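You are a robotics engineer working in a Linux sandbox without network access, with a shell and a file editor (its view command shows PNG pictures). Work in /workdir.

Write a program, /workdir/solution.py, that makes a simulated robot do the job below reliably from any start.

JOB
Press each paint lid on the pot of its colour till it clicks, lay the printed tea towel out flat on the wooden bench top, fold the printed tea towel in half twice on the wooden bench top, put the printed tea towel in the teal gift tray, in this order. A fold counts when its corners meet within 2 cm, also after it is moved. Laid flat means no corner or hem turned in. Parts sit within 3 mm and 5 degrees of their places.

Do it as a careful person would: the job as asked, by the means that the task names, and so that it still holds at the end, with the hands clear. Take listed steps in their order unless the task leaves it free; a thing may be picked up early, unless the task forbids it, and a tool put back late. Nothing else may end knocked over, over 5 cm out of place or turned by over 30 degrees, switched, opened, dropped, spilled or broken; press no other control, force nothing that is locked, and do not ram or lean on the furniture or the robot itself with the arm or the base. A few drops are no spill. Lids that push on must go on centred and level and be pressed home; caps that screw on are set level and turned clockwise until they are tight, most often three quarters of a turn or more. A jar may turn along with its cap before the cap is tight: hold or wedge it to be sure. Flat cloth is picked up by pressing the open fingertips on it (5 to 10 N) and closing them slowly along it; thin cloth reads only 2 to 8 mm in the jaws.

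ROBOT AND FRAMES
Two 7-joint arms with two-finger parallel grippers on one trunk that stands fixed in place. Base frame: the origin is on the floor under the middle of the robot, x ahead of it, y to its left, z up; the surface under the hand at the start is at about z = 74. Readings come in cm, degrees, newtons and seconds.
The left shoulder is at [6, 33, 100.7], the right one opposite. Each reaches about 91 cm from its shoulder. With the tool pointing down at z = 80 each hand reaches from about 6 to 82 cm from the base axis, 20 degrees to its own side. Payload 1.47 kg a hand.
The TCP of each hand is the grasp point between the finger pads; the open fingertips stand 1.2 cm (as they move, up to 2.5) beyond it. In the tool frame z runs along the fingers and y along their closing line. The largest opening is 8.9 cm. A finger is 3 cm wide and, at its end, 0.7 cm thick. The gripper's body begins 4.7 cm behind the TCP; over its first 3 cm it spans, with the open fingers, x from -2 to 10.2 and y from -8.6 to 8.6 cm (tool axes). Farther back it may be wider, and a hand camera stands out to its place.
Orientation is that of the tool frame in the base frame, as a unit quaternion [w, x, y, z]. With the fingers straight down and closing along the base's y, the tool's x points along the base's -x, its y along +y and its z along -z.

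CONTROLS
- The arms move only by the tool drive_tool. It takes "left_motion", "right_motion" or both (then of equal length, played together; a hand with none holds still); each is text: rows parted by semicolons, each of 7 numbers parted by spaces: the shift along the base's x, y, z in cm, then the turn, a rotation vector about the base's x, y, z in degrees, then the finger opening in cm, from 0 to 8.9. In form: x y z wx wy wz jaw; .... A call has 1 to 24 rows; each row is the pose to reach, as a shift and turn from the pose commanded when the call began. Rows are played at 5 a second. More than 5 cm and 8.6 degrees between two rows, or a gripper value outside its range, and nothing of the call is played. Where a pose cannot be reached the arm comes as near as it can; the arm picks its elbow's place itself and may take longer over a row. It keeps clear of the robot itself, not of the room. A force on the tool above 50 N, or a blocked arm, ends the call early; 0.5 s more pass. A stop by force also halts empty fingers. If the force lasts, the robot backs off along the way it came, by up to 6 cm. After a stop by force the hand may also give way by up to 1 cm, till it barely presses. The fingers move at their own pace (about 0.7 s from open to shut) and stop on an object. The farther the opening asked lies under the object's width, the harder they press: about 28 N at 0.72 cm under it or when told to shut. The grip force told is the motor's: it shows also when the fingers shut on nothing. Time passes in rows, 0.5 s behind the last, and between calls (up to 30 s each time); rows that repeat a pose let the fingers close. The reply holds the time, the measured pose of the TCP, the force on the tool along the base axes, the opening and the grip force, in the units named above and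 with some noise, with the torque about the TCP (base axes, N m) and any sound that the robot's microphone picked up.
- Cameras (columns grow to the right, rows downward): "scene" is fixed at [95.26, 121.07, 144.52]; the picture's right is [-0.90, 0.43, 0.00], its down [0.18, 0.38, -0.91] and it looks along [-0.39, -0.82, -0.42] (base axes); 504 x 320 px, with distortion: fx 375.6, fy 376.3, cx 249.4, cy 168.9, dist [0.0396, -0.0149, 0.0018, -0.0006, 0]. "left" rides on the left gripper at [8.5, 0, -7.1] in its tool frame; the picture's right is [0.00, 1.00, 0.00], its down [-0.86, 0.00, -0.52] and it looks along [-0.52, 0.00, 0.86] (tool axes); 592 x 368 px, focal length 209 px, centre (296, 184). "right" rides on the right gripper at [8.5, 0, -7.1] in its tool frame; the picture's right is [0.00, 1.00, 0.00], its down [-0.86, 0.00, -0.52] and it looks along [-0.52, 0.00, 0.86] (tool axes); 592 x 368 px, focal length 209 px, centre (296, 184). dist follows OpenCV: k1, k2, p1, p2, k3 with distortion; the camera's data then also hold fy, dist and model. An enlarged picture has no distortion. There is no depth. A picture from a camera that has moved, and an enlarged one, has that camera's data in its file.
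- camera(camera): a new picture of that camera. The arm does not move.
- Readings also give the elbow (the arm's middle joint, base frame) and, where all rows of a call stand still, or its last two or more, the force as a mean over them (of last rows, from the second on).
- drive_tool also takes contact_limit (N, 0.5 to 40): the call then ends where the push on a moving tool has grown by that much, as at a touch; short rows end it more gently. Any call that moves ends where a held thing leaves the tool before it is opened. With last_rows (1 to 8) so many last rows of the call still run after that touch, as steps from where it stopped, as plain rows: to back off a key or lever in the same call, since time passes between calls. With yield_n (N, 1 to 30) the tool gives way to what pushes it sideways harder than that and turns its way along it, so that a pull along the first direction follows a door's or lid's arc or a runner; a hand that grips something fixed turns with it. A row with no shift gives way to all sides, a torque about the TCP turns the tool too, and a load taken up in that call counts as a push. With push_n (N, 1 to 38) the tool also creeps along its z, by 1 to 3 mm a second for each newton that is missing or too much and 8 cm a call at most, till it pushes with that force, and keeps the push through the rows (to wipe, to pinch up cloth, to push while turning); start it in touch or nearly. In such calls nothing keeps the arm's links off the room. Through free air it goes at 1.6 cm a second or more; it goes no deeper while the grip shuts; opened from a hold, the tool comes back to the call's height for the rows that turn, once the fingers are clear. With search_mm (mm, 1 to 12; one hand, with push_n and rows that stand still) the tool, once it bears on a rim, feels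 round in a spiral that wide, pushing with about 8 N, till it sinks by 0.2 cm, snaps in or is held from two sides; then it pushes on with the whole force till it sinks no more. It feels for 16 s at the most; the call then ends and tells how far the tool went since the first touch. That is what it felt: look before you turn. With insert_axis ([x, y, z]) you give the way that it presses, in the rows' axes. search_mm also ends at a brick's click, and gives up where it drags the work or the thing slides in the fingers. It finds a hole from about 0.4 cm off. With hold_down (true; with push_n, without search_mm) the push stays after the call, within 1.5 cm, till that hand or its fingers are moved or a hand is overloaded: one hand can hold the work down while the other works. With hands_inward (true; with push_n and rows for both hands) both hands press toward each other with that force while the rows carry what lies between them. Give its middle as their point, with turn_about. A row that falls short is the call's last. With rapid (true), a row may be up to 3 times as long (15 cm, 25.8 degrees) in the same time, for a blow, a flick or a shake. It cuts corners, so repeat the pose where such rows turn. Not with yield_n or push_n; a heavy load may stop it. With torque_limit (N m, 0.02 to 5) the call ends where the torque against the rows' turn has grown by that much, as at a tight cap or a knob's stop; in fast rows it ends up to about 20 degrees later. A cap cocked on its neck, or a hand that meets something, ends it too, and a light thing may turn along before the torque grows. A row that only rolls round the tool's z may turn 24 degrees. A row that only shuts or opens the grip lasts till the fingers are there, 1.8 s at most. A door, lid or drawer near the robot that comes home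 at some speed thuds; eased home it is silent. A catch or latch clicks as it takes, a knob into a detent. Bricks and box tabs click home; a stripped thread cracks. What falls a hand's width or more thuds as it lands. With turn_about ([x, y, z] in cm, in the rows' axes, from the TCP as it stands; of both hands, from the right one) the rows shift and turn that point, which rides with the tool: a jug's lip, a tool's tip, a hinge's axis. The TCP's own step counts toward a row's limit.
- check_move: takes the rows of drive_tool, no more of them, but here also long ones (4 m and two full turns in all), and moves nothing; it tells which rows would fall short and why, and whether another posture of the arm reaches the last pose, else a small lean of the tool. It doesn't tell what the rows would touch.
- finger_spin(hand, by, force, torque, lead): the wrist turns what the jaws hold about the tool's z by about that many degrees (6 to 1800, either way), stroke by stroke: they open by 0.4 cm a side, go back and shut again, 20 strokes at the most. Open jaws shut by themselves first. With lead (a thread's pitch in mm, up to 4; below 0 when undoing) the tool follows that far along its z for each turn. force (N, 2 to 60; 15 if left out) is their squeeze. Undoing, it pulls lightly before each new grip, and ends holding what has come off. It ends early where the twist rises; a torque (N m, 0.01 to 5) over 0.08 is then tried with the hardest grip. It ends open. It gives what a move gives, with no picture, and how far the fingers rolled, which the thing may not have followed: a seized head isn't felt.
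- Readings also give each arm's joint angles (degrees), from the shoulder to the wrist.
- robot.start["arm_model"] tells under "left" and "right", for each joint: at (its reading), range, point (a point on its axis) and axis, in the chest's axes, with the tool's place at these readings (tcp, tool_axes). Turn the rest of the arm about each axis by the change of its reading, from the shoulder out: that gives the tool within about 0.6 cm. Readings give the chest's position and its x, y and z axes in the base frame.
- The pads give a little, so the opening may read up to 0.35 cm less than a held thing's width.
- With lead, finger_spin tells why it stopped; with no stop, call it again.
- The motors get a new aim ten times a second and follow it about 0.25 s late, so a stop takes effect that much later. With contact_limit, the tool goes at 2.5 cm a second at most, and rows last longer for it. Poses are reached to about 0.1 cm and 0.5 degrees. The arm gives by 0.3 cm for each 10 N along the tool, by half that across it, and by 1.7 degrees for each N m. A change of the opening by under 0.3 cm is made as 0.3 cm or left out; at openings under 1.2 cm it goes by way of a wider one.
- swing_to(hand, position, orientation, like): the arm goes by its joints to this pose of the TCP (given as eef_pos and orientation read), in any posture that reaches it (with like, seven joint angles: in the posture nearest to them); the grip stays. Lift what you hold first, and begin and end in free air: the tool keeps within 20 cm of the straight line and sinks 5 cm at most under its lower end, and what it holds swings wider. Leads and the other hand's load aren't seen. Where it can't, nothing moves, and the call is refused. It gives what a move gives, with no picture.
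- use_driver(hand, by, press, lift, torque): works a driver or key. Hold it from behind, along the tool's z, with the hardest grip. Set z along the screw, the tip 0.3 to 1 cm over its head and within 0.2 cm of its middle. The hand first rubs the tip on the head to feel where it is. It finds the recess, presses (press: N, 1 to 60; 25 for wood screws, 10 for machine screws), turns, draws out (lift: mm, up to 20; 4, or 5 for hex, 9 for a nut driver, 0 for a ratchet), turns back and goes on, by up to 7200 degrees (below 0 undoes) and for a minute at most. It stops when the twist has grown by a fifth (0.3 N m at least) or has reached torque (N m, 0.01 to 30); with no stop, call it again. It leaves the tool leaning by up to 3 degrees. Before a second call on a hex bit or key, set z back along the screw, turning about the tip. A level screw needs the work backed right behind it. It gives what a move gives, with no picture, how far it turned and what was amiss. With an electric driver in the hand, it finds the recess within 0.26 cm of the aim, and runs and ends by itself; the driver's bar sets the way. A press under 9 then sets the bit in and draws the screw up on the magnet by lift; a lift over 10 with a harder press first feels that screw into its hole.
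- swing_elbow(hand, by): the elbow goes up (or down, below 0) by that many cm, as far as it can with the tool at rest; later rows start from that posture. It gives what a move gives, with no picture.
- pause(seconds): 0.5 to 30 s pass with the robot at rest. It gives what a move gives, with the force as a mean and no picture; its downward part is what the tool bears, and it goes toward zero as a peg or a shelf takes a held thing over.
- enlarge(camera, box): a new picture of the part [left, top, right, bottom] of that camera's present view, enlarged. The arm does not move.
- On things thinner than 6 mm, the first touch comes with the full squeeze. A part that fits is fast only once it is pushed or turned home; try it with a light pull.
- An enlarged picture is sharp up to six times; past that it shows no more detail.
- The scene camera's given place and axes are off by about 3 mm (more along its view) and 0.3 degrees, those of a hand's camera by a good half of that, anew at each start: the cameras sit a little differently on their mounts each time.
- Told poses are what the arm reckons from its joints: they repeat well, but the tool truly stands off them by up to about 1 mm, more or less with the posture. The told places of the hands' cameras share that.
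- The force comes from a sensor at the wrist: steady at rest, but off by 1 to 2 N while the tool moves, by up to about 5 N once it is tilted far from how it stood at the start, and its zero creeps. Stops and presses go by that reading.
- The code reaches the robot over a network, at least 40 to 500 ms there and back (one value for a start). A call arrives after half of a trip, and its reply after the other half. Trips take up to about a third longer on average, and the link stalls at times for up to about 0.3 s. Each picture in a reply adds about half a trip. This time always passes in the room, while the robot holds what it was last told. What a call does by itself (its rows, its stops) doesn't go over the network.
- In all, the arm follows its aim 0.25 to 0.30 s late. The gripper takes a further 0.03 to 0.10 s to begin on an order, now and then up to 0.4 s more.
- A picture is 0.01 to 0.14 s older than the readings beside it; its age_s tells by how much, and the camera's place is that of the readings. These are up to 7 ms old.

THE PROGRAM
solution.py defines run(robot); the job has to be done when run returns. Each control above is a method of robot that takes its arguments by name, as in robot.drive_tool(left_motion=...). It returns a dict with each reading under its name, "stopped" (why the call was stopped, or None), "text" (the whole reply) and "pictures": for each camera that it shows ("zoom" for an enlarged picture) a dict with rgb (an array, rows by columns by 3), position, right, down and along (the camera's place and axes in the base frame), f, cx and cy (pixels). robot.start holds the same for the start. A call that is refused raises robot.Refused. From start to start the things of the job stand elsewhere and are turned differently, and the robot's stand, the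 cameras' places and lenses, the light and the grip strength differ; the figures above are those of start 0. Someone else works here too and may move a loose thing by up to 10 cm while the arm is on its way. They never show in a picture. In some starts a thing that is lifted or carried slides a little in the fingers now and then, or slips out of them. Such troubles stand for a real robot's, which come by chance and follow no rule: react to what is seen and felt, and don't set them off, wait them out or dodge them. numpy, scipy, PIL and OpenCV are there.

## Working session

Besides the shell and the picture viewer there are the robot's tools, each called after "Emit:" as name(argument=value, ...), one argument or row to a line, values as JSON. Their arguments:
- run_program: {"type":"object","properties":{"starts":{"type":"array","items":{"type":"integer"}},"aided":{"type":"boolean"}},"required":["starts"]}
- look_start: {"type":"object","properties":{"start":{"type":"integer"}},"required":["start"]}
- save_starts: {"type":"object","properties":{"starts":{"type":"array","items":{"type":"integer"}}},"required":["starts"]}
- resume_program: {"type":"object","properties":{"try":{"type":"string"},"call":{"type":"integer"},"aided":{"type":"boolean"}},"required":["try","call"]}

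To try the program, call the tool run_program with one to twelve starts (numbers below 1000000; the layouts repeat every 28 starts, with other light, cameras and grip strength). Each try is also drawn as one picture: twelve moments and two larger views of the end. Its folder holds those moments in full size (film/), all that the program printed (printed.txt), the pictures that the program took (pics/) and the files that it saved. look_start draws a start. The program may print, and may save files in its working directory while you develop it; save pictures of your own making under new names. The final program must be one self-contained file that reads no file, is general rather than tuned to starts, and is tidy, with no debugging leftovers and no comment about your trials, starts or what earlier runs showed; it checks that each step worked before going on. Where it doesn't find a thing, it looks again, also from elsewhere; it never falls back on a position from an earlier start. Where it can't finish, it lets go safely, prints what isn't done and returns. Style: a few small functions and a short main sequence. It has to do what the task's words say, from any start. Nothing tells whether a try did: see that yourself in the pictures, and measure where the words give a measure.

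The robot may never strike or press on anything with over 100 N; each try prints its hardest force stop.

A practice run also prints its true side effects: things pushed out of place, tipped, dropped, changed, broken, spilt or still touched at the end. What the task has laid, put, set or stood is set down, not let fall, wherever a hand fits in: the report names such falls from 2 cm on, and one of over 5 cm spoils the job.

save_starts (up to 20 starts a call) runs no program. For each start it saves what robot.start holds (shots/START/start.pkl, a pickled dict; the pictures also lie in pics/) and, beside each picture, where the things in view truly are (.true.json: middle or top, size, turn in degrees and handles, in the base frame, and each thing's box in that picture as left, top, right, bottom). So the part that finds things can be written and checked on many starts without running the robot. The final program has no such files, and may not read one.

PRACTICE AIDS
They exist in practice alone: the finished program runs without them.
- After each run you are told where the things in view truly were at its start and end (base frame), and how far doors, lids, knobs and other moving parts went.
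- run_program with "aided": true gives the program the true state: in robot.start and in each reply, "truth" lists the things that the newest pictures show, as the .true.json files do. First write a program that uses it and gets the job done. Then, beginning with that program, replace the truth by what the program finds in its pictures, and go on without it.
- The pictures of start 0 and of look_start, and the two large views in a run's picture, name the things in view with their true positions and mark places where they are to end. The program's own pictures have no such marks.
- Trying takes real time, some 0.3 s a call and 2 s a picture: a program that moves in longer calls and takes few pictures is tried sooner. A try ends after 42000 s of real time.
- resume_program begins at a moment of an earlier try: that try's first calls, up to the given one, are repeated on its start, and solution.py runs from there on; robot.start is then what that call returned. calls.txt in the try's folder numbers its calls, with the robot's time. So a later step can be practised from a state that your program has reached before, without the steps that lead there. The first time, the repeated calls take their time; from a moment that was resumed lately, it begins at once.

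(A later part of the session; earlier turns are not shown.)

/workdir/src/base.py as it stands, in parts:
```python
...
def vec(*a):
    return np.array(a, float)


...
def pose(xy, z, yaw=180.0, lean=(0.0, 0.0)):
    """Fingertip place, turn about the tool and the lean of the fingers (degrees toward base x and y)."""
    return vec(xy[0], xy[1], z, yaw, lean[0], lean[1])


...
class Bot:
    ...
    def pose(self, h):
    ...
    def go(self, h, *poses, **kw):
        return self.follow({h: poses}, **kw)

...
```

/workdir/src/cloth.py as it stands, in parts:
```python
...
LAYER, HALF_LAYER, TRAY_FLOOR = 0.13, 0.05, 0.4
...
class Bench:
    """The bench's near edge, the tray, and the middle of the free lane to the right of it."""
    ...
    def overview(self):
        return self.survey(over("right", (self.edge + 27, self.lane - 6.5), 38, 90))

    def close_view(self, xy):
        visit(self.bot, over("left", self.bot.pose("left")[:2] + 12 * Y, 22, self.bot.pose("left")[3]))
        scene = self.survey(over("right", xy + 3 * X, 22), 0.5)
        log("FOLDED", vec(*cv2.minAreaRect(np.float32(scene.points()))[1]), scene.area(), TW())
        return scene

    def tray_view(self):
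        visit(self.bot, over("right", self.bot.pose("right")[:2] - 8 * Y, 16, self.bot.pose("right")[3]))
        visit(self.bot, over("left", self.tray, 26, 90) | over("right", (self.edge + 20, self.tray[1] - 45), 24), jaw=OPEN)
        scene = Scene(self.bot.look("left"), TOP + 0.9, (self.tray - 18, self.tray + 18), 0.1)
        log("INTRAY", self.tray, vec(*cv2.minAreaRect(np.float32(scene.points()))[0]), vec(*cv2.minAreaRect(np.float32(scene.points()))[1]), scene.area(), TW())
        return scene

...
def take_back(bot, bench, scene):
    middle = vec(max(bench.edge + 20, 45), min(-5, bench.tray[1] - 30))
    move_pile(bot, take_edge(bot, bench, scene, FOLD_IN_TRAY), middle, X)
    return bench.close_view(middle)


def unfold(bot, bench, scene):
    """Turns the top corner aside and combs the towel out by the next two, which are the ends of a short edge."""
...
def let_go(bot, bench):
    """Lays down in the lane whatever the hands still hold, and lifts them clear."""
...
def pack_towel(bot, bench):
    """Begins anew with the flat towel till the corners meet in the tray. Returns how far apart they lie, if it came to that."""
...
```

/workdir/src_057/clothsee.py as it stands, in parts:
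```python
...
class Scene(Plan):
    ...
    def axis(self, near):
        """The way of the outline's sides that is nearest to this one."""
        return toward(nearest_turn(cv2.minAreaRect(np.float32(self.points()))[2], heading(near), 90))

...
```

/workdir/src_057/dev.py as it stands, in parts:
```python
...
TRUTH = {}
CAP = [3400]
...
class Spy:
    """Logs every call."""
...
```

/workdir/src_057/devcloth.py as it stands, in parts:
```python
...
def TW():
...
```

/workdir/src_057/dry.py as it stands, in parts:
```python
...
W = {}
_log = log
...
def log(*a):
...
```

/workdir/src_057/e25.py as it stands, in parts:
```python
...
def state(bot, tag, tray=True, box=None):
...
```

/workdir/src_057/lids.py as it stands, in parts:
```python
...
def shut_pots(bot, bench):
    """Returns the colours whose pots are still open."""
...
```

```bash
cd /workdir && cat src/clothsee.py src/dev.py src/devcloth.py src/e30.py src/dry.py tools/final.py
```

```text
LONG, SHORT = 48.0, 35.0
STARS = np.array([(2.67 + 10.67 * i, 3.5 + 7 * j) for i in range(2) for j in range(2)])
HEARTS = np.array([(8, 7), (8, 14), (18.67, 7)])
TRAY_SIZE, TRAY_HEIGHT = vec(22.5, 30), 3.5
BENCH_AREA = (10, -70), (105, 75)
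Corner = collections.namedtuple("Corner", "xy long short flaw")


def largest(mask, weight=None):
    """The connected part of the mask that holds the most weight."""
    parts, count = ndi.label(mask)
    totals = ndi.sum(mask if weight is None else weight, parts, range(1, count + 1))
    return parts == 1 + np.argmax(totals) if count and max(totals) > 0 else mask & False


def flooded(rgb, inside, outside):
    """The inside, grown up to the sharpest edges that part it from the outside."""
    return cv2.watershed(np.uint8(rgb), np.int32(np.where(inside, 2, outside))) == 2


def shades(rgb):
    return np.moveaxis(np.log(cv2.GaussianBlur(np.float32(rgb), (0, 0), 0.8) + 5), -1, 0)


def wood_colour(pic):
    """Warmth (red over blue) and blue of the bench top, which is the warmest large thing in the picture."""
    r, g, b = shades(pic["rgb"])
    brown = (r > 4.3) & (abs(r - b - 0.45) < 0.22) & (abs(r - g - 0.63 * (r - b)) < 0.05)
    if not brown.any():
        raise Setback("the bench is not to be seen")
    wood = brown & (r - b > np.percentile((r - b)[brown], 80) - 0.12)
    return np.median((r - b)[wood]), np.median(b[wood])


class Scene(Plan):
    """Wood, tray and towel as one picture shows them on the level z; plain is the weight of cloth that shows no print."""

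    def __init__(self, pic, z=TOP, area=BENCH_AREA, cell=0.2, plain=0.0):
        super().__init__(pic, z, *area, cell)
        r, g, b = shades(self.rgb)
        warmth, blue = wood_colour(pic)
        self.clear = self.seen & (np.maximum(r, b) > 4.3)
        self.wood = self.clear & (r - b > warmth - 0.15) & (r - g < 0.45)
        self.teal = self.seen & (g - r > 0.35) & (b - g < 0.3)
        stars = self.clear & (b - g > 0.2) & (b - r > 0.3) & (g - r < 1.3 * (b - g))
        hearts = self.clear & (r - g > 0.4) & (r - g > 2.8 * (g - b))
        blue = np.median(b[self.wood]) if self.wood.mean() > 0.1 else blue
        paleness = np.where(self.clear & (r - b < warmth - 0.1) & (g - r < 0.2), (warmth - r + b).clip(max=0.4) + b - blue, 0)
        pale, marks = paleness > (0.58 if plain else 0.8), stars | hearts
        sure = ndi.binary_closing(pale | marks, iterations=2)
        cloth = ndi.binary_opening(sure | flooded(self.rgb, sure, paleness < 0.25) & (paleness > 0.45), iterations=2)
        self.printed = pale & ndi.maximum_filter(marks, int(5 / cell))
        self.cloth = ndi.binary_fill_holes(largest(cloth, self.printed + plain * pale))
        self.stars, self.hearts = self.middles(self.clear & (b - g > 0.12) & (b - r > 0.18)), self.middles(hearts)

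    def middles(self, marks):
        _, _, stats, middles = cv2.connectedComponentsWithStats(np.uint8(marks & self.cloth))
        return self.low + self.cell * middles[1:, ::-1][stats[1:, -1] * self.cell ** 2 > 1.3]

    def area(self):
        return self.cloth.sum() * self.cell ** 2

    def points(self):
        if self.area() < 4:
            raise Setback("the towel is not to be seen")
        return self.xy[self.cloth]

    def farthest(self, direction):
        return self.points()[np.argmax(self.points() @ direction)]

    def axis(self, near):
        """The way of the outline's sides that is nearest to this one."""
        return toward(nearest_turn(cv2.minAreaRect(np.float32(self.points()))[2], heading(near), 90))

    def at(self, mask, xy):
        return ndi.map_coordinates(mask, ((np.atleast_2d(xy) - self.low) / self.cell).T, order=0)

    def cover(self, xy, radius):
        return (self.cloth | self.printed)[norm(self.xy - xy) < radius].mean()

    def corner(self, u, v, near=None):
        """The corner of the outline between the sides that face u and v."""
        points = self.points()
        points = points[norm(points - (self.farthest(u + v) if near is None else near)) < 3.5]
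        return u * np.percentile(points @ u, 98) + v * np.percentile(points @ v, 98)

    def ends(self, across, side=-1):
        """The left and right end of the side that runs this way and faces to its left (-1) or right (1)."""
        return np.array([self.corner(side * right_of(across), SIDE[h] * across) for h in HANDS])

    def frames(self):
        """For each star, taken as a corner star, the corner that the print implies and the ways of its long and short edge."""
        for star, heart, turn in itertools.product(self.stars, self.hearts, (1, -1)):
            if 5.2 < norm(heart - star) < 7.4:
                angle = heading(heart - star) - turn * heading(HEARTS[0] - STARS[0])
                axes = np.array([toward(angle), toward(angle + 90 * turn)])
                pairs = [(due, min(seen - star, key=lambda mark: norm(mark - due)))
                         for marks, seen in ((STARS[1:], self.stars), (HEARTS, self.hearts)) for due in (marks - STARS[0]) @ axes]
                angle += np.mean([nearest_turn(heading(mark) - heading(due), 0) for due, mark in pairs if norm(mark - due) < 1.7])
                axes = np.array([toward(angle), toward(angle + 90 * turn)])
                yield star - STARS[0] @ axes, axes

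    def flaw(self, xy, axes):
        """How much the outline differs from a square corner here; the tip weighs most."""
        spots = np.mgrid[-3:5:0.25, -3:5:0.25].reshape(2, -1).T
        depth, places = spots.min(1), xy + spots @ axes
        wrong = np.where(depth > 0, ~self.at(self.cloth, places), self.at(self.cloth | ~self.seen, places))
        return np.sum(wrong * (abs(depth) > 0.6) / (1 + norm(spots) / 2)) / 16

    def corners(self, limit=0.25):
        """The towel's own corners that lie open on the bench."""
        found = []
        for c in sorted((Corner(xy, *axes, self.flaw(xy, axes)) for xy, axes in self.frames()), key=lambda c: c.flaw):
            if c.flaw < limit and all(norm(c.xy - f.xy) > 6 for f in found):
                found.append(c._replace(xy=self.corner(-c.long, -c.short, c.xy)))
        return found

    def tips(self):
        """The four ends of the outline's diagonals, in order round it."""
        return np.array([self.farthest(toward(heading(self.axis((1, 0))) + a)) for a in (45, 135, 225, 315)])

    def lies_flat(self):
        """Whether the whole print shows, with full sides and a margin beyond each corner star."""
        if len(self.stars) < 25 or self.area() < LONG * SHORT:
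            return False
        sides = list(zip(self.tips(), np.roll(self.tips(), -1, 0), (LONG, SHORT, LONG, SHORT)))
        gaps = ndi.distance_transform_edt(~self.cloth) * self.cell
        return all(norm(a - b) > full - 2 and self.at(gaps, np.linspace(a, b)).max() < 1.6 and norm(self.stars - a).min() > 2.8 for a, b, full in sides)


import os as _os, time as _time, json as _json, traceback as _tb
try:
    START = int(_os.getcwd().split("start")[-1].split("_")[0])
except ValueError:
    START = -1
TRUTH = {}
CAP = [3400]


def log(*a):
    a = [np.round(x, 2).tolist() if isinstance(x, (np.ndarray, float, np.floating)) else x for x in a]
    if START < 0:
        print(*a)
        return
    with open("log.txt", "a") as f:
        print(*a, file=f)


class Spy:
    """Logs every call."""
    def __init__(self, robot):
        self._r = robot
        self.start = robot.start
        self.n = 0
        self.k = 0
        self.t0 = _time.time()
        TRUTH.update({t["name"]: t for t in robot.start.get("truth", [])})
        self.Refused = robot.Refused

    def __getattr__(self, name):
        f = getattr(self._r, name)

        def call(**kw):
            if _time.time() - self.t0 > CAP[0]:
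                raise TimeoutError("cap")
            try:
                rep = f(**kw)
            except Exception as e:
                log("EXC", name, kw, repr(e))
                raise
            self.n += 1
            TRUTH.update({t["name"]: t for t in rep.get("truth", [])})
            head = "#%d [%.0f]" % (self.n, _time.time() - self.t0)
            if name in ("camera", "enlarge"):
                tw = {t["name"]: t for t in rep.get("truth", [])}.get("printed tea towel", {})
                log(head, "PIC", self.k, *kw.values(), tw.get("own_corners", ""), tw.get("lies_open", ""), tw.get("top_z", ""))
                if "truth" in rep:
                    _json.dump(rep["truth"], open("truth%03d.json" % self.k, "w"))
                self.k += 1
            elif "time_s" in rep:
                b = Bot.__new__(Bot); b.state = rep
                hs = [h for h in HANDS if h + "_motion" in kw or kw.get("hand") == h]
                known = ("eef_pos", "orientation", "wrist_force", "ft_torque", "width", "finger_force", "joint angles", "elbow", "mean force", "joints allow")
                extra = [l for l in rep["text"].split("\n") if not l.startswith(("chest", "time_s", "stopped")) and not any(k in l.split(":")[0] for k in known)]
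                log(head, "t=%.1f" % rep["time_s"], "" if name == "drive_tool" else name,
                    *["%s n=%d %s F%s w%.2f j7=%d |" % (h[0], kw.get(h + "_motion", "").count(";") + 1, np.round(b.pose(h), 2).tolist(), b.force(h).tolist(), b.width(h), rep[h + "_joint angles"][6]) for h in hs],
                    {k: v for k, v in kw.items() if "motion" not in k} or "", (rep["stopped"] or "")[:160], extra or "")
            return rep
        return call


def resumed(robot, folder):
    """A bot for a resumed try, with the white balance of that try's first pictures."""
    pics = {}
    for h in HANDS:
        p = _json.load(open("/workdir/runs/%s/pics/000_%s.json" % (folder, h)))
        pics[h] = {k: np.array(v, float) if k in ("position", "right", "down", "along") else v for k, v in p.items()}
        pics[h]["rgb"] = cv2.imread("/workdir/runs/%s/pics/000_%s.png" % (folder, h))[:, :, ::-1].copy()
    spy = Spy(robot)
    spy.start = dict(robot.start, pictures=pics)
    return Bot(spy)


V = {"beyond1": (-0.4, 0.4), "beyond2": 0.5, "along2": 0.35, "aside1": 0.5}


def TW():
    t = TRUTH.get("printed tea towel", {})
    if "own_corners" not in t:
        return ""
    c = np.array(t["own_corners"])
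    return "TW " + " ".join("(%.1f %.1f %.1f)" % (p[0], p[1], p[2] - 74) for p in c) + " xy %.1f xyz %.1f open %s top %.1f" % (
        norm((c[:, None] - c)[..., :2]).max(), norm(c[:, None] - c).max(), t.get("lies_open"), t["top_z"] - 74)


def DIST(p):
    return norm(np.array(TRUTH.get("printed tea towel", {}).get("own_corners", [[0, 0, 0]])) - p[:3]).round(1)


def zoom(bot, hands, tag):
    for h in hands:
        bot.look(h, (166, 130, 426, 292))
    log("Z_" + tag, *[bot.width(h) for h in hands])


def GOOD_ENOUGH(turn):
    return turn >= 3 and TRUTH.get("printed tea towel", {}).get("lies_open", 0) >= 0.93


def LATE(bot):
    if _time.time() - getattr(bot.robot, "t0", 1e18) > CAP[0] - 1100:
        raise TimeoutError("late")


def GROSS():
    c = np.array(TRUTH.get("printed tea towel", {}).get("own_corners", np.zeros((4, 3))))[:, :2]
    c = c[np.argsort(-c[:, 1])]
    if max(norm(c[0] - c[1]), norm(c[2] - c[3])) > 3.5:
        raise Setback("gross fold 1")


def GROSS2():
    c = np.array(TRUTH.get("printed tea towel", {}).get("own_corners", np.zeros((4, 3))))[:, :2]
    if norm(c[:, None] - c).max() > 3.2:
        raise Setback("gross fold 2")


_checked = checked
tolerance = lambda bot: 3.0


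def checked(bot, gap):
    log("CHECKED", gap, TW())
    return _checked(bot, gap)


def main(robot):
    CAP[0] = 6300
    bot = Bot(Spy(robot))
    bench = Bench(bot)
    log("BENCH", bench.edge, bench.lane, TRUTH["wooden bench top"]["top"][0] - 40)
    log("LIDS", shut_pots(bot, bench), bot.lids_clicked, _time.time() - bot.robot.t0)
    for attempt in range(8):
        log("FINAL", pack_towel(bot, bench), TW())


def run(robot):
    try:
        main(robot)
    except Exception:
        log(_tb.format_exc())


TOP = 76.5
W = {}
_log = log
_init = Plan.__init__
Bot.width = lambda self, h: 0.5 if W.get("m") == 9 else 0.2
Bot.wrench = lambda self, h: vec(0, 0, 11 if self.pose(h)[2] < TOP + 1.2 else 0, 0, 0, 0)
zoom = lambda *a: None


def fake_look(self, cam, box=None):
    if cam == "scene":
        return None
    p = self.pose(cam); R = rotation(p)
    return dict(position=tcp(p) + R.apply([8.5, 0, -7.1]), right=R.apply([0, 1, 0]), down=R.apply([-.856, 0, -.517]), along=R.apply([-.517, 0, .856]), f=209, cx=296, cy=184, rgb=np.zeros((240, 592, 3), np.uint8))


Bot.look = fake_look


def paint(self, pic, z, low, high, cell):
    _init(self, pic, z, low, high, cell)
    xy = self.xy; rgb = self.rgb
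    rgb[:] = 60
    rgb[xy[..., 0] > W["xn"]] = (140, 110, 88)
    rgb[(abs(xy - W["tray"]) < TRAY_SIZE / 2).all(-1)] = (20, 130, 140)
    o, u, v, a, b = W["towel"]
    q = (xy - o) @ np.array([u, v]).T
    m = (q > 0).all(-1) & (q < (a, b)).all(-1)
    rgb[m] = 235
    rgb[m & (norm((q - STARS[0] + (5.33, 3.5)) % (10.67, 7) - (5.33, 3.5)) < 1.2)] = (50, 80, 190)
    rgb[m & (norm((q - HEARTS[0] + (5.33, 3.5)) % (10.67, 7) - (5.33, 3.5)) < 1.2) & (q[..., 1] > 3) & (q[..., 1] < 32)] = (200, 50, 50)
    rgb[~self.seen] = 0


Plan.__init__ = paint


def log(*a):
    _log(*a)
    b = W.get("bench"); k = str(a[0])
    if k.startswith("#") and b:
        _log("    elbows", b.bot.state["left_elbow"], b.bot.state["right_elbow"], b.bot.state["left_joint angles"], b.bot.state["right_joint angles"])
    if k == "PRESS":
        W["n"] += 1
        if W["n"] == 1:
            W["towel"] = vec(b.edge + 24, b.lane + 2), toward(25), toward(115), 33, 14
        if W["n"] == 2:
            W["towel"] = vec(b.edge + 16, b.lane - 5), toward(-20), toward(70), 33, 14
        if W["n"] == 3:
            s = 1 if START % 2 else -1
            W["towel"] = vec(b.edge + 7, min(b.lane + 10, 0) - 4), toward(-20 - 36 * s), toward(-20 + 54 * s), 30, 20
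        if W["n"] == 4:
            W["towel"] = vec(b.edge + 12, b.lane + 1), toward(-54), toward(36), 30, 30
        if W["n"] == 5:
            W["towel"] = vec(max(b.edge + 4, 27), b.lane - 17.5), X, Y, 40, 35
            if START > 0 and START % 2:
                W["towel"] = vec(b.edge + 18, b.lane + 18), -Y, X, 42, 35
        if W["n"] == 6:
            W["towel"] = vec(max(b.edge + 3, 26), b.lane - 17.5), X, Y, 49, 35.4
    if k == "ENDS" and W["n"] >= 6 and a[1] < 4:
        W["m"] = W.get("m", 0) + 1
        x = max(b.edge + 28, 55) - 24.3
        if W["m"] == 1:
            W["towel"] = vec(x, b.lane - 17.5), X, Y, 24.3, 35
        if W["m"] == 2:
            W["towel"] = W["towel"][:4] + (28,)
        if W["m"] == 3:
            W["towel"] = W["towel"][0] + (0, 8), X, Y, 24.3, 10
    if k == "ENDS" and a[1] == 4:
        W["m"] = 9
    if k == "SHUT" and W.get("m") == 9:
        W["towel"] = W["towel"][0] + (0, 8), X, Y, 24.3, 10
    if k == "HUNG":
        W["towel"] = b.tray - (9.6, 13.15), X, Y, 17.5, 24.3
    if k == "HELD" and W.get("m") == 2:
        W["towel"] = vec(W["towel"][0][0], max(W["towel"][0][1], min(-12, b.tray[1] - 38))), X, Y, 24.3, 17.5


def run(robot):
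    try:
        bot = Bot(Spy(robot))
        W.update(xn=TRUTH["wooden bench top"]["top"][0] - 40, tray=vec(*TRUTH["towel tray"]["top"][:2]), n=0)
        W["towel"] = vec(*TRUTH["printed tea towel"]["centre"][:2]) - (10, 7), X, Y, 20, 14
        W["bench"] = bench = Bench(bot)
        log("BENCH", bench.edge, bench.lane, bench.tray, bench.tray_way)
        bot.go("right", pose((38, -46), 114, 340), pose((58, bench.lane - 36), 85, 180))
        log("GAP", pack_towel(bot, bench))
        let_go(bot, bench); bench.overview()
        log("DONE")
    except Exception:
        log(_tb.format_exc())

wood_colour = lambda pic: (np.log(145 / 93), np.log(93))
Scene.lies_flat = lambda self: self.area() > 1600

white_balance = lambda pic: np.ones(3)
tolerance = lambda bot: 50
# builds the final solution.py from src/ (no logging); final.py [PATIENCE] [OUT]
import ast,re,sys
s=''.join(open(f'/workdir/src/{n}.py').read() for n in 'base geom lidsee lids clothsee cloth main'.split())
s=re.sub(r'\n +if balanced:\n +log\(.*','',s)
s=re.sub(r'\n +(log|LATE)\(.*','',s)
s=re.sub(r'( +)scene = (.*)\n\1return scene\n',r'\1return \2\n',s)
s=re.sub(r'( +)corner = (.*)\n\1return corner\n',r'\1return \2\n',s)
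s=re.sub(r'( +)held = (.*)\n\1if held:\n',r'\1if \2:\n',s)
s=re.sub(r'( +)scene = (.*)\n\1return scene, end\n',r'\1return \2, end\n',s)
lines=s.split('\n')
for h in [n for n in ast.walk(ast.parse(s)) if isinstance(n,ast.ExceptHandler) and n.name]:
    if not any(isinstance(n,ast.Name) and n.id==h.name for n in ast.walk(h)):
        lines[h.lineno-1]=lines[h.lineno-1].replace(' as '+h.name,'')
s='\n'.join(lines)
for f in [n for n in ast.walk(ast.parse(s)) if isinstance(n,ast.FunctionDef)]:
    st={n.id for n in ast.walk(f) if isinstance(n,ast.Name) and isinstance(n.ctx,ast.Store)}|{a.arg for a in f.args.args}
    ld={n.id for n in ast.walk(f) if isinstance(n,ast.Name) and isinstance(n.ctx,ast.Load)}
    if st-ld-{'_','self'}: print('unused in',f.name,st-ld-{'_','self'})
t=ast.parse(s)
names=[n.id for n in ast.walk(t) if isinstance(n,ast.Name) and isinstance(n.ctx,ast.Load)]+[n.attr for n in ast.walk(t) if isinstance(n,ast.Attribute)]
defs={n.name for n in ast.walk(t) if isinstance(n,(ast.FunctionDef,ast.ClassDef))}|{n.id for x in t.body if isinstance(x,ast.Assign) for n in ast.walk(x) if isinstance(n,ast.Name) and isinstance(n.ctx,ast.Store)}
print('never used',defs-set(names)-{'run','__init__'})
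import builtins
known=defs|set(dir(builtins))|{n.id for n in ast.walk(t) if isinstance(n,ast.Name) and isinstance(n.ctx,ast.Store)}|{n.arg for n in ast.walk(t) if isinstance(n,ast.arg)}|{(a.asname or a.name) for n in ast.walk(t) if isinstance(n,(ast.Import,ast.ImportFrom)) for a in n.names}|{'trouble'}
print('undefined',{n.id for n in ast.walk(t) if isinstance(n,ast.Name)}-known)
if len(sys.argv)>1: s=re.sub(r'PATIENCE_S = \d+','PATIENCE_S = '+sys.argv[1],s)
open(sys.argv[2] if len(sys.argv)>2 else '/workdir/solution.py','w').write(s); print(len(s.split('\n')),'lines')
```

```bash
cd /workdir && cat tmp/t7.py && cat tools/fake.py | head -120 && cat tmp/g8.py && cat tmp/h7.py
```

```text
# offline rehearsal with IK check of every row
import sys; sys.path.insert(0,'tools')
from fake import *
import ik as K
g={}; exec(open('solution.py').read(),g)
class F2(Fake):
    q={'left':None,'right':None}
    def drive_tool(s,**kw):
        st0=s.st
        for h in ('left','right'):
            if h+'_motion' in kw:
                rs=kw[h+'_motion'].split(';'); m=0
                for i in range(1,len(rs)+1):
                    t=s.t; b=g['Bot'].__new__(g['Bot']); b.state=Fake.drive_tool(s,**{h+'_motion':';'.join(rs[:i])}); s.st=st0; s.t=t
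                    m=max(m,g['stretch'](h,b.pose(h)))
                if m>64.35: print('STRETCHWARN',h,round(m,2),b.pose(h).round(1))
        st=Fake.drive_tool(s,**kw); b=g['Bot'].__new__(g['Bot']); b.state=st
        for h in ('left','right'):
            if h+'_motion' in kw and kw[h+'_motion'].count(';')>1:
                p=b.pose(h); q,e=K.ik(h,p)
                rel=p[3]-g['heading'](p[:3]-g['SHOULDER'][h])
                if e>0.3 or not 10<rel<350: print('IKWARN',h,p.round(1),round(e,1),round(rel))
        return st
g['run'](F2(int(sys.argv[1])))
"""Kinematic stand-in for the robot: catches coding slips and row-limit refusals before a real try."""
import sys; sys.path.insert(0,'/workdir/tools')
from common import *
from scipy.spatial.transform import Rotation as Rot
class Fake:
    class Refused(Exception): pass
    def __init__(s,k):
        s.start=start(k); s.start['truth']=list(truth(k).values()); s.st=dict(s.start); s.t=0
    def drive_tool(s,**kw):
        st=dict(s.st); lim=3 if kw.get('rapid') else 1
        for h in('left','right'):
            if h+'_motion' not in kw: continue
            rows=np.array([[float(v) for v in r.split()] for r in kw[h+'_motion'].split(';')])
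            assert len(rows)<=24 and rows[:,6].min()>=0 and rows[:,6].max()<=8.9
            pr=np.zeros(7)
            for r in rows:
                assert np.linalg.norm(r[:3]-pr[:3])<=5*lim,(h,r,pr)
                assert np.degrees((Rot.from_rotvec(r[3:6],degrees=True)*Rot.from_rotvec(pr[3:6],degrees=True).inv()).magnitude())<=8.6*lim,(h,r,pr)
                j=list(st[h+'_joint angles']); j[6]+=(1 if h=='left' else -1)*(Rot.from_rotvec(r[3:6],degrees=True)*Rot.from_rotvec(pr[3:6],degrees=True).inv()).as_rotvec(degrees=True)[2]; st[h+'_joint angles']=j
                pr=r
            st[h+'_eef_pos']=list(np.array(st[h+'_eef_pos'])+pr[:3])
            w,x,y,z=st[h+'_orientation']; q=(Rot.from_rotvec(pr[3:6],degrees=True)*Rot.from_quat([x,y,z,w])).as_quat(); st[h+'_orientation']=[q[3],*q[:3]]
            st[h+'_width']=max(pr[6],0.3)
        s.t+=len(rows)*.2+.8; st['time_s']=s.t; s.st=st
        return st
    def swing_elbow(s,**k): return s.st
    def swing_to(s,**k): return s.st
    def _pic(s,camera):
        return dict(s.start['pictures'][camera])
    def camera(s,camera): return {'pictures':{camera:s._pic(camera)}}
    def enlarge(s,camera,box): return {'pictures':{'zoom':s._pic(camera)}}
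import re,glob,sys
def xy(l):
    m=re.search(r'xy ([\d.]+) xyz ([\d.]+)',l); return '%s/%s'%(m[1],m[2]) if m else ''
for d in sorted(glob.glob(f'/workdir/runs/{sys.argv[1]}_start*')):
    o=[]
    for l in open(d+'/log.txt'):
        k=l.split(' ')[0]
        if k=='CORNERS': o.append('\n  '+d[-3:])
        if k=='NEAT': a=l.split(); o.append('N%s:%s,%d'%(a[1],a[2],float(a[3])))
        if k=='JUDGE': o.append('B[%s]'%xy(l))
        if k=='INTRAY': o.append('T[%s]'%xy(l))
        if k=='GAUGE': o.append('G('+l[6:l.index('TW')].strip().replace(', ',',')+')')
        if k=='CHECKED': o.append('=%.2f[%s]'%(float(l.split()[1]),xy(l)))
        if k=='SETBACK' and 'fold_and_pack' in l and 'corners lie about' not in l: o.append('!'+l[8:50])
    print(' '.join(o),end='')
print()
import re,glob,sys
for d in sorted(sum((glob.glob(f'/workdir/runs/{r}_start*') for r in sys.argv[1:]),[])):
    t=0;o=[];t0=0
    for l in open(d+'/log.txt'):
        m=re.match(r'#\d+ \[(\d+)\]',l)
        if m: t=int(m[1]); continue
        a=l.split(); k=a[0] if a else ''
        tag=None
        if k=='VIEW_flat': tag=('\n   ' if a[1]=='0' else '')+'V%s%s'%('*' if a[2]=='True' else '',{'False':'d','None':'d','90':'n','22':'l'}.get(a[3],a[3]))
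        if k=='CORNERS': tag='F1'
        if k=='JUDGE': tag='F2'
        if k=='JUDGED': tag='G'
        if k=='INTRAY': tag='T'
        if k=='SETBACK' and 'spread' in l: tag='!'+re.findall(r"'(\w+)'",l)[1][:9]
        if tag: o.append('+%d %s'%(t-t0,tag)); t0=t
    print(d[-7:].replace('tart',''),' '.join(o))
```

```bash
cd /workdir && cat src/lidsee.py src/lids.py
```

```text
LID_RADIUS, LID_HEIGHT = 1.97, 1.2
RIM_INNER, RIM_OUTER, POT_TOP = 1.45, 1.71, TOP + 4.2
HUES = {"red": -1, "orange": 22, "yellow": 45, "green": 130, "blue": 224}
COLOURS = (*HUES, "black")
PAINT_AREA = (15, -100), (90, 15)


def hue_and_saturation(rgb):
    hsv = cv2.cvtColor(np.float32(rgb).reshape(-1, 1, 3) / 255, cv2.COLOR_RGB2HSV).reshape(np.shape(rgb))
    return hsv[..., 0], hsv[..., 1]


def colour_at(plan, i):
    """Names a round patch by its least glaring part."""
    rgb = plan.rgb[norm(plan.xy - plan.xy[i]) < 1.1]
    hue, saturation = hue_and_saturation(rgb[rgb.min(1) <= np.percentile(rgb.min(1), 35)].mean(0))
    name = min(HUES, key=lambda n: abs(nearest_turn(hue - HUES[n], 0)))
    return name if saturation > (0.16 if name == "green" else 0.27) else "black"


def spot_pots(pic):
    """Open pots by colour: white rings, darker inside and outside."""
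    plan = Plan(pic, POT_TOP, *PAINT_AREA, 0.15)
    white = np.log(cv2.GaussianBlur(plan.rgb.min(2), (0, 0), 0.7) + 20)
    inside, rim, outside = (plan.around(white, r) for r in (1.1, 1.6, 2.3))
    score = np.sort(np.sqrt(np.clip(rim - inside, 0, 0.5) * np.clip(rim - outside, 0, 0.5)), 0)[:10].mean(0)
    return {colour_at(plan, i): plan.xy[i] for i in plan.peaks(score, 0.23, 2)}


def spot_lids(pic):
    """Lids by colour: plain discs that stand out from wood."""
    plan = Plan(pic, TOP + LID_HEIGHT, *PAINT_AREA, 0.25)
    rgb = cv2.GaussianBlur(plan.rgb, (0, 0), 0.8)
    colour = lab(rgb) * np.float32([0.6, 1, 1])
    inside = plan.around(colour, 1.45)
    contrast = np.sort(norm(inside - plan.around(colour, 3.0)), 0)[1:5].mean(0)
    hue, saturation = hue_and_saturation(rgb)
    on_wood = plan.around(np.float32((hue < 50) & (saturation > 0.15)), 3.5).mean(0) > 0.35
    score = contrast / (norm(inside - colour).mean(0) + 4) * on_wood * ndi.binary_erosion(plan.seen, iterations=8)
    return {colour_at(plan, i): vec(*plan.xy[i], TOP + LID_HEIGHT) for i in plan.peaks(score, 1.8, 2)}


def round_edge(pic, image, discs, radius, near, far, step):
    """Outward steps of the image along each disc's outline, which lies at height near on the camera's side and far on the other.

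    A disc is x, y, z and the lean of its axis as in a pose."""
    axes = Rot.from_rotvec(np.c_[discs[:, 4], -discs[:, 3], 0 * discs[:, 3]], degrees=True).as_matrix()
    out = np.einsum("nij,jk->nki", axes[..., :2], toward(np.arange(0, 360, 7.5)))
    facing = np.einsum("nki,ni->nk", out, pic["position"] - discs[:, :3]) > radius
    middle = discs[:, None, :3] + np.where(facing, near, far)[..., None] * axes[:, None, :, 2]
    px = project(pic, middle + radius * out)
    way = px - project(pic, middle)
    way *= step / norm(way)[..., None]
    return sample(image, px + way) - sample(image, px - way)


def fit_disc(pic, image, rate, guess, spread):
    """Coarse to fine, from several tilts; returns the disc and how well its outline shows."""
    spread, scale = vec(*spread), pic["f"] / norm(guess[:3] - pic["position"])
    pitch = vec(0, 0, 0, *unit(pic["along"][:2])) * spread
    fits = []
    for disc in np.unique([guess - 1.5 * pitch, guess, guess + 1.5 * pitch], axis=0):
        for blur, shift, lean in ((0.2, 1, 0.2), (0.07, 0.35, 0.6), (0.035, 0.15, 0.3)):
            soft, step = cv2.GaussianBlur(image, (0, 0), blur * scale), 1.2 * blur * scale
            disc = maximise(lambda d: rate(soft, d, step) - 0.002 * norm((d - guess) / (spread + 1e-6)) ** 2, disc, spread * [shift, shift, shift, lean, lean], 9, 160)
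        fits.append((disc, rate(soft, disc[None], step)[0]))
    return max(fits, key=lambda fit: fit[1])


def fit_lid(pic, colour, guess, spread):
    def rate(image, discs, step):
        outline, face = (round_edge(pic, image, discs, LID_RADIUS, near, 0.56, step) for near in (-0.6, 0.56))
        return (np.arcsinh(-outline[..., 0] / 0.08) + 0.1 * np.arcsinh(abs(face[..., 1]) / 0.03)).mean(1) / 3
    image = np.dstack([tint(pic["rgb"], colour), np.log(np.float32(pic["rgb"]).mean(2) + 10)])
    return fit_disc(pic, image, rate, guess, spread)


def tint(rgb, colour):
    """How strongly each pixel shows this colour, whatever the shading."""
    rgb = np.float32(rgb) + 10
    if colour == "black":
        return -0.7 * np.log(rgb[..., 0]) - abs(rgb[..., 0] - rgb[..., 2]) / 150
    return rgb @ np.float32(np.cos(np.radians(HUES[colour] - vec(0, 120, 240)))) / rgb.mean(-1)


def fit_rim(pic, xy):
    def rate(image, discs, step):
        inner, outer = (np.tanh(round_edge(pic, image, discs, r, 0, 0, step) / 50).mean(1) for r in (RIM_INNER, RIM_OUTER))
        return 0.25 * inner - 0.75 * outer
    return fit_disc(pic, np.float32(pic["rgb"].min(2)), rate, vec(*xy, POT_TOP, 0, 0), (0.6, 0.6, 0.2, 0, 0))


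LID_HAND = "right"
PAINT_VIEWS = [pose((38, -46), 114, 340), pose((60, -46), 110, 180), pose((45, -68), 108, 250), pose((45, -25), 108, 250), pose((50, -55), 100, 100),
               pose((45, -5), 108, 250)]
CLOSE_UP = (176, 115, 416, 264)


class PaintSet:
    """Where the pots and the loose lids were last seen."""

    def __init__(self, bot):
        self.bot, self.pots, self.lids = bot, {}, {}
        self.views = itertools.cycle(PAINT_VIEWS)

    def survey(self, colours):
        for view in itertools.islice(self.views, len(PAINT_VIEWS)):
            self.bot.shift(LID_HAND, (0, 0, max(0, 88 - self.bot.pose(LID_HAND)[2])))
            self.bot.go(LID_HAND, reachable(LID_HAND, view))
            pic = self.bot.look(LID_HAND)
            open_pots = spot_pots(pic)
            self.pots.update(open_pots)
            for colour, lid in spot_lids(pic).items():
                raised = locate(pic, project(pic, lid), POT_TOP)
                if all(norm(raised[:2] - pot) > 2.5 for pot in self.pots.values()):
                    self.lids[colour] = lid
                elif colour not in open_pots:
                    self.lids.setdefault(colour, raised)
            if all(c in self.pots and c in self.lids for c in colours):
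                return True
        return False

    def yaw(self):
        """The hand's turn that closes the fingers along the rows of pots."""
        xy = np.array(list(self.pots.values()))
        gaps = [heading(a - b) for a, b in itertools.combinations(xy, 2) if norm(a - b) < 6.3]
        return np.median([nearest_turn(g, 180, 90) for g in gaps or [0]])


def upright(xy, z, yaw, hand=LID_HAND):
    return reachable(hand, pose(xy, z, yaw), 64.7)


def holds_lid(bot):
    return 3.7 < bot.width(LID_HAND) < 4.35


def finger_room(pic, lid):
    """The turn at which the fingers come down on the plainest ground."""
    plan = Plan(pic, lid[2] - LID_HEIGHT / 2, lid[:2] - 5, lid[:2] + 5, 0.2)
    offset, colour = plan.xy - lid[:2], lab(plan.rgb)
    ground = np.median(colour[abs(norm(offset) - 3.3) < 0.4], 0)

    def clutter(yaw):
        under = (abs(offset @ toward(yaw)) < 1.8) & (abs(abs(offset @ toward(yaw + 90)) - 3.5) < 0.65)
        return max(np.percentile(norm(colour[under] - ground), 95), 9) + abs(yaw - 180) / 30
    return min(range(90, 271, 10), key=clutter)


def fetch_lid(bot, colour, near, yaw, strict=False):
    """Lifts the lid, unless it sits fast. Returns whether it did."""
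    bot.go(LID_HAND, upright(near, near[2] + 7.5, yaw), jaw=5.4)
    pic = bot.look(LID_HAND, CLOSE_UP)
    lid, quality = fit_lid(pic, colour, vec(*near, 0, 0), (0.7, 0.7, 0.5, 13, 13))
    log("LIDFIT", colour, lid, quality, TRUTH.get(colour + " paint lid"))
    if quality < 0.42:
        raise Setback("the lid is not where it was")
    yaw = finger_room(pic, lid) if norm(lid[3:]) < 9 else nearest_turn(heading(lid[3:]), 180, 180)
    bot.go(LID_HAND, upright(lid, lid[2] + 5, yaw))
    unloaded = bot.force(LID_HAND)[2]
    bot.go(LID_HAND, upright(lid, lid[2] - 0.9, yaw), step=0.45, contact_limit=3.5)
    depth = lid[2] - bot.pose(LID_HAND)[2]
    if depth > -0.1:
        bot.shift(LID_HAND, (0, 0, np.clip(depth - 0.35, 0.05, 0.5)))
        bot.fingers([LID_HAND], 0)
    if not holds_lid(bot):
        bot.fingers([LID_HAND], 5.4)
        raise Setback("the fingers did not get the lid")
    bot.shift(LID_HAND, (0, 0, 0.6))
    loose = bot.force(LID_HAND)[2] > unloaded - 2.5
    if not loose:
        bot.shift(LID_HAND, (0, 0, -0.6))
        bot.fingers([LID_HAND], 5.4)
    bot.go(LID_HAND, upright(lid, max(POT_TOP, lid[2]) + 2.5, yaw), step=3)
    if loose and strict and 12 < norm(lid[3:]) < 30:
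        raise Setback("the lid lay tilted")
    return loose


def seating_pose(bot, colour, paints, strict):
    """Sees lid and pot in one picture; returns the pose that has the lid on the pot's neck."""
    for last in (False, True):
        bot.go(LID_HAND, upright(paints.pots[colour], POT_TOP + 7, paints.yaw()))
        if not holds_lid(bot):
            raise Setback("the lid slipped out")
        pic, hand = bot.look(LID_HAND, CLOSE_UP), bot.pose(LID_HAND)
        rim, quality = fit_rim(pic, paints.pots[colour])
        paint = colour_at(Plan(pic, rim[2], rim[:2] - 1.2, rim[:2] + 1.2, 0.1), (12, 12))
        log("RIMFIT", colour, rim, quality, paint)
        if quality > 0.45 and paint in (colour, "black"):
            break
        if last or not paints.survey([colour]):
            raise Setback("the pot is not to be seen")
    paints.pots[colour] = rim[:2]
    lid, quality = fit_lid(pic, colour, vec(*advance(hand, -0.3)[:3], 0, 0), (0.3, 0.3, 0.3, *[10 * strict] * 2))
    log("INHAND", colour, lid - hand[[0, 1, 2, 4, 5]], quality, TRUTH.get(colour + " paint lid"))
    if quality < 0.35 or norm(lid[3:]) > 9:
        raise Setback("the lid sits askew in the fingers")
    goal = hand[:3] + rim[:3] - lid[:3]
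    return upright(goal, goal[2] - 0.1, hand[3])


def set_lid(bot, goal):
    """Leaves the lid on the pot if it sinks over the neck, which it cannot do upside down. Returns whether it did."""
    above = goal + vec(0, 0, 1.0, 0, 0, 0)
    bot.go(LID_HAND, goal + vec(0, 0, 2.5, 0, 0, 0), goal + vec(0, 0, 1.3, 0, 0, 0), above, step=2.5)
    bot.settle(LID_HAND, above)
    bot.go(LID_HAND, goal, step=0.1, contact_limit=3)
    log("SET", bot.pose(LID_HAND) - goal)
    if bot.pose(LID_HAND)[2] > goal[2] + 0.35:
        bot.fingers([LID_HAND], 0, 0, push_n=6, search_mm=2.5)
    seated = bot.pose(LID_HAND)[2] < goal[2] + 0.6 or not holds_lid(bot)
    log("SEATED", seated, bot.pose(LID_HAND) - goal)
    if seated:
        bot.fingers([LID_HAND], 4.7)
    bot.shift(LID_HAND, (0, 0, 2.5), step=1.3)
    return seated


def lies_low(bot, pot):
    """Sets the shut fingertips on the lid, so that they meet its wall if it lies upside down. Returns whether it lies low enough."""
    yaw = bot.pose(LID_HAND)[3]
    bot.fingers([LID_HAND], 0)
    bot.go(LID_HAND, *(upright(pot + 0.6 * toward(yaw), z, yaw) for z in (bot.pose(LID_HAND)[2], POT_TOP + 2.2)))
    for _ in range(2):
        bot.shift(LID_HAND, (0, 0, POT_TOP + 0.2 - bot.pose(LID_HAND)[2]), step=0.25, contact_limit=4)
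        if bot.pose(LID_HAND)[2] < POT_TOP + 0.85:
            return True
        bot.shift(LID_HAND, (0, 0, 0.8))
    return False


def press_lid(bot, count):
    """Presses harder step by step, and without side force, till one more lid than that has clicked. Returns whether it did."""
    zero = bot.force(LID_HAND)
    while bot.lids_clicked <= count and bot.force(LID_HAND)[2] < 40 and bot.pose(LID_HAND)[2] > POT_TOP:
        bot.shift(LID_HAND, (*(bot.force(LID_HAND) - zero)[:2] / 40, -0.3))
    bot.shift(LID_HAND, (0, 0, 4), step=2)
    return bot.lids_clicked > count


def lay_aside(bot, bench, hand, lean=0):
    """Sets the held lid down on bare bench, where it lies level. Returns where."""
    spot = vec(bench.edge + 20, bench.lane + 3, TOP + LID_HEIGHT)
    above, down = (upright(spot, z, 180, hand) + vec(0, 0, 0, 0, 0, lean) for z in (POT_TOP + 5, TOP))
    bot.go(hand, above)
    bot.go(hand, down, step=0.45, contact_limit=5)
    bot.fingers([hand], 4.5, 5.4)
    bot.shift(hand, (0, 0, 8))
    return spot


def fish_for_lid(bot, bench, paints, yaw):
    """A lid that fell among the pots stands wedged between four of them; it is pulled out and set down aslant, so that it topples."""
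    for a, b in itertools.combinations(paints.pots.values(), 2):
        if 6.6 < norm(a - b) < 8.6:
            bot.shift(LID_HAND, (0, 0, max(0, POT_TOP + 5 - bot.pose(LID_HAND)[2])))
            bot.go(LID_HAND, upright((a + b) / 2, POT_TOP + 5, yaw), jaw=6)
            bot.go(LID_HAND, upright((a + b) / 2, POT_TOP + 0.7, yaw), step=0.45, contact_limit=3.5)
            bot.fingers([LID_HAND], 0)
            bot.shift(LID_HAND, (0, 0, 5), step=2)
            log("FISHED", bot.width(LID_HAND))
            if bot.width(LID_HAND) > 0.6:
                lay_aside(bot, bench, LID_HAND, 25)
                return


def turn_lid_over(bot, bench):
    """The left hand takes the lid face to face, and so sets it down the other way up. Returns where."""
    giver, taker = pose((48, 0), TOP + 20, 270, (0, 90)), pose((48, -1), TOP + 20, 180, (0, -90))
    bot.shift("right", (0, 0, 8))
    try:
        carry(bot, {"right": giver, "left": advance(taker, -10)}, jaw={"left": 5.4})
        for depth in (0, 1):
            carry(bot, {"left": advance(taker, depth)}, jaw=5.4, step=2)
            bot.fingers(["left"], 0)
            if bot.width("left") > 3.5:
                break
        bot.fingers(["right"], 5.4)
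        bot.go("right", advance(giver, -12), pose((45, -50), TOP + 24))
        return lay_aside(bot, bench, "left")
    finally:
        visit(bot, bench.post)
        for h in HANDS:
            bot.relax(h)


def shut_pot(bot, bench, paints, colour, yaw, strict):
    """Unless strict, a lid that looks tilted is tried all the same: so does one that lies upside down."""
    if not (colour in paints.pots and colour in paints.lids or paints.survey([colour])):
        raise Setback("lid or pot not found")
    if not fetch_lid(bot, colour, paints.lids[colour], yaw, strict):
        return norm(paints.lids[colour][:2] - paints.pots[colour]) < 1.5
    count = bot.lids_clicked
    if set_lid(bot, seating_pose(bot, colour, paints, strict)):
        paints.lids[colour] = vec(*paints.pots[colour], POT_TOP)
        if bot.lids_clicked > count or lies_low(bot, paints.pots[colour]):
            return press_lid(bot, count)
        bot.shift(LID_HAND, (0, 0, 4), step=2)
        fetch_lid(bot, colour, paints.lids[colour] + (0, 0, 0.6), paints.yaw())
    paints.lids[colour] = turn_lid_over(bot, bench)


def shut_pots(bot, bench):
    """Returns the colours whose pots are still open."""
    paints, unshut = PaintSet(bot), set(COLOURS)
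    paints.survey(COLOURS)
    for colour in sorted(COLOURS, key=lambda c: paints.pots.get(c, [99])[0]):
        for turn, yaw in enumerate((180, 180, 260, 100, 220, 140) * 2):
            try:
                if shut_pot(bot, bench, paints, colour, yaw, turn % 3 < 2):
                    unshut.remove(colour)
                    break
            except Setback as trouble:
                log("SETBACK", colour, trouble)
                paints.lids.pop(colour, None)
                if holds_lid(bot):
                    paints.lids[colour] = lay_aside(bot, bench, LID_HAND)
                elif turn % 4 == 3:
                    fish_for_lid(bot, bench, paints, yaw)
    for colour in set(COLOURS) - unshut:
        if bot.lids_clicked < len(COLOURS) - len(unshut) and lies_low(bot, paints.pots[colour]):
            press_lid(bot, bot.lids_clicked)
    return unshut
```

```bash
cd /workdir && cat > src/e34.py <<'EOF'


_corner_gap = corner_gap
tolerance = lambda bot: 2.6


def corner_gap(bot, bench, hand, *a):
    gap = _corner_gap(bot, bench, hand, *a)
    log("CHECKED", gap, TW())
    return 99 if hand == "left" else gap


def main(robot):
    CAP[0] = 6000
    bot = Bot(Spy(robot))
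    bench = Bench(bot)
    log("BENCH", bench.edge, bench.lane, TRUTH["wooden bench top"]["top"][0] - 40)
    log("LIDS", shut_pots(bot, bench), bot.lids_clicked, _time.time() - bot.robot.t0)
    log("FINAL", pack_towel(bot, bench), TW())


def run(robot):
    try:
        main(robot)
    except Exception:
        log(_tb.format_exc())
EOF
python - <<'EOF'
s=open('/workdir/src/dry.py').read()
a=s.index('def log(*a):'); b=s.index('wood_colour = lambda')
new='''def log(*a):
    _log(*a)
    b = W.get("bench"); k = str(a[0])
    if k.startswith("#") and b:
        _log("    elbows", b.bot.state["left_elbow"], b.bot.state["right_elbow"], b.bot.state["left_joint angles"], b.bot.state["right_joint angles"])
    if k == "ENDS":
        W["m"] = 9
    if k == "LANDED":
        W["m"] = 0
        W["towel"] = a[1] - (12.7, 9), X, Y, 25.4, 18


def run(robot):
    try:
        bot = Bot(Spy(robot))
        W.update(xn=TRUTH["wooden bench top"]["top"][0] - 40, tray=vec(*TRUTH["towel tray"]["top"][:2]), n=0)
        W["towel"] = vec(*TRUTH["printed tea towel"]["centre"][:2]) - (10, 7), X, Y, 20, 14
        W["bench"] = b = Bench(bot)
        log("BENCH", b.edge, b.lane, b.tray, b.tray_way)
        bot.go("right", pose((38, -46), 114, 340), pose((58, b.lane - 36), 85, 180))
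        b.overview()
        W["towel"] = b.tray - (8.6, 12.7), X, Y, 16.8, 25.4
        scene = b.tray_view()
        log("GAP", corner_gap(bot, b, "left", scene, scene.axis(Y), TRAY_FLOOR))
        unfold(bot, b, take_back(bot, b, scene))
        b.overview()
        W["towel"] = vec(max(b.edge + 28, 55) - 25, min(-14, b.tray[1] - 38)), X, Y, 25.4, 18
        scene = b.close_view(W["towel"][0] + (12, 9))
        log("GAP", corner_gap(bot, b, "right", scene, scene.axis(X), 0))
        unfold(bot, b, scene)
        let_go(bot, b); b.overview()
        log("DONE")
    except Exception:
        log(_tb.format_exc())

'''
open('/workdir/src/dry3.py','w').write(s[:a]+new+s[b:])
EOF
sh tools/mk.sh dry3; for k in 0 1 2 5 7 10 18 23; do echo == $k; python tmp/t7.py $k 2>&1 | grep -E "WARN|DONE|Error|Setback|File|SETBACK" | cut -c1-170 | head -12; done
```

```text
== 0
  File "<string>", line 1642, in run
  File "<string>", line 1441, in take_back
  File "<string>", line 1288, in take_edge
Setback: the edge is out of shape
== 1
  File "<string>", line 1642, in run
  File "<string>", line 1441, in take_back
  File "<string>", line 1288, in take_edge
Setback: the edge is out of shape
== 2
  File "<string>", line 1642, in run
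  File "<string>", line 1441, in take_back
  File "<string>", line 1288, in take_edge
Setback: the edge is out of shape
== 5
  File "<string>", line 1642, in run
  File "<string>", line 1441, in take_back
  File "<string>", line 1288, in take_edge
Setback: the edge is out of shape
== 7
  File "<string>", line 1642, in run
  File "<string>", line 1441, in take_back
  File "<string>", line 1288, in take_edge
Setback: the edge is out of shape
== 10
  File "<string>", line 1642, in run
  File "<string>", line 1441, in take_back
  File "<string>", line 1288, in take_edge
Setback: the edge is out of shape
== 18
  File "<string>", line 1642, in run
  File "<string>", line 1441, in take_back
  File "<string>", line 1288, in take_edge
Setback: the edge is out of shape
== 23
  File "<string>", line 1642, in run
  File "<string>", line 1441, in take_back
  File "<string>", line 1288, in take_edge
Setback: the edge is out of shape
```

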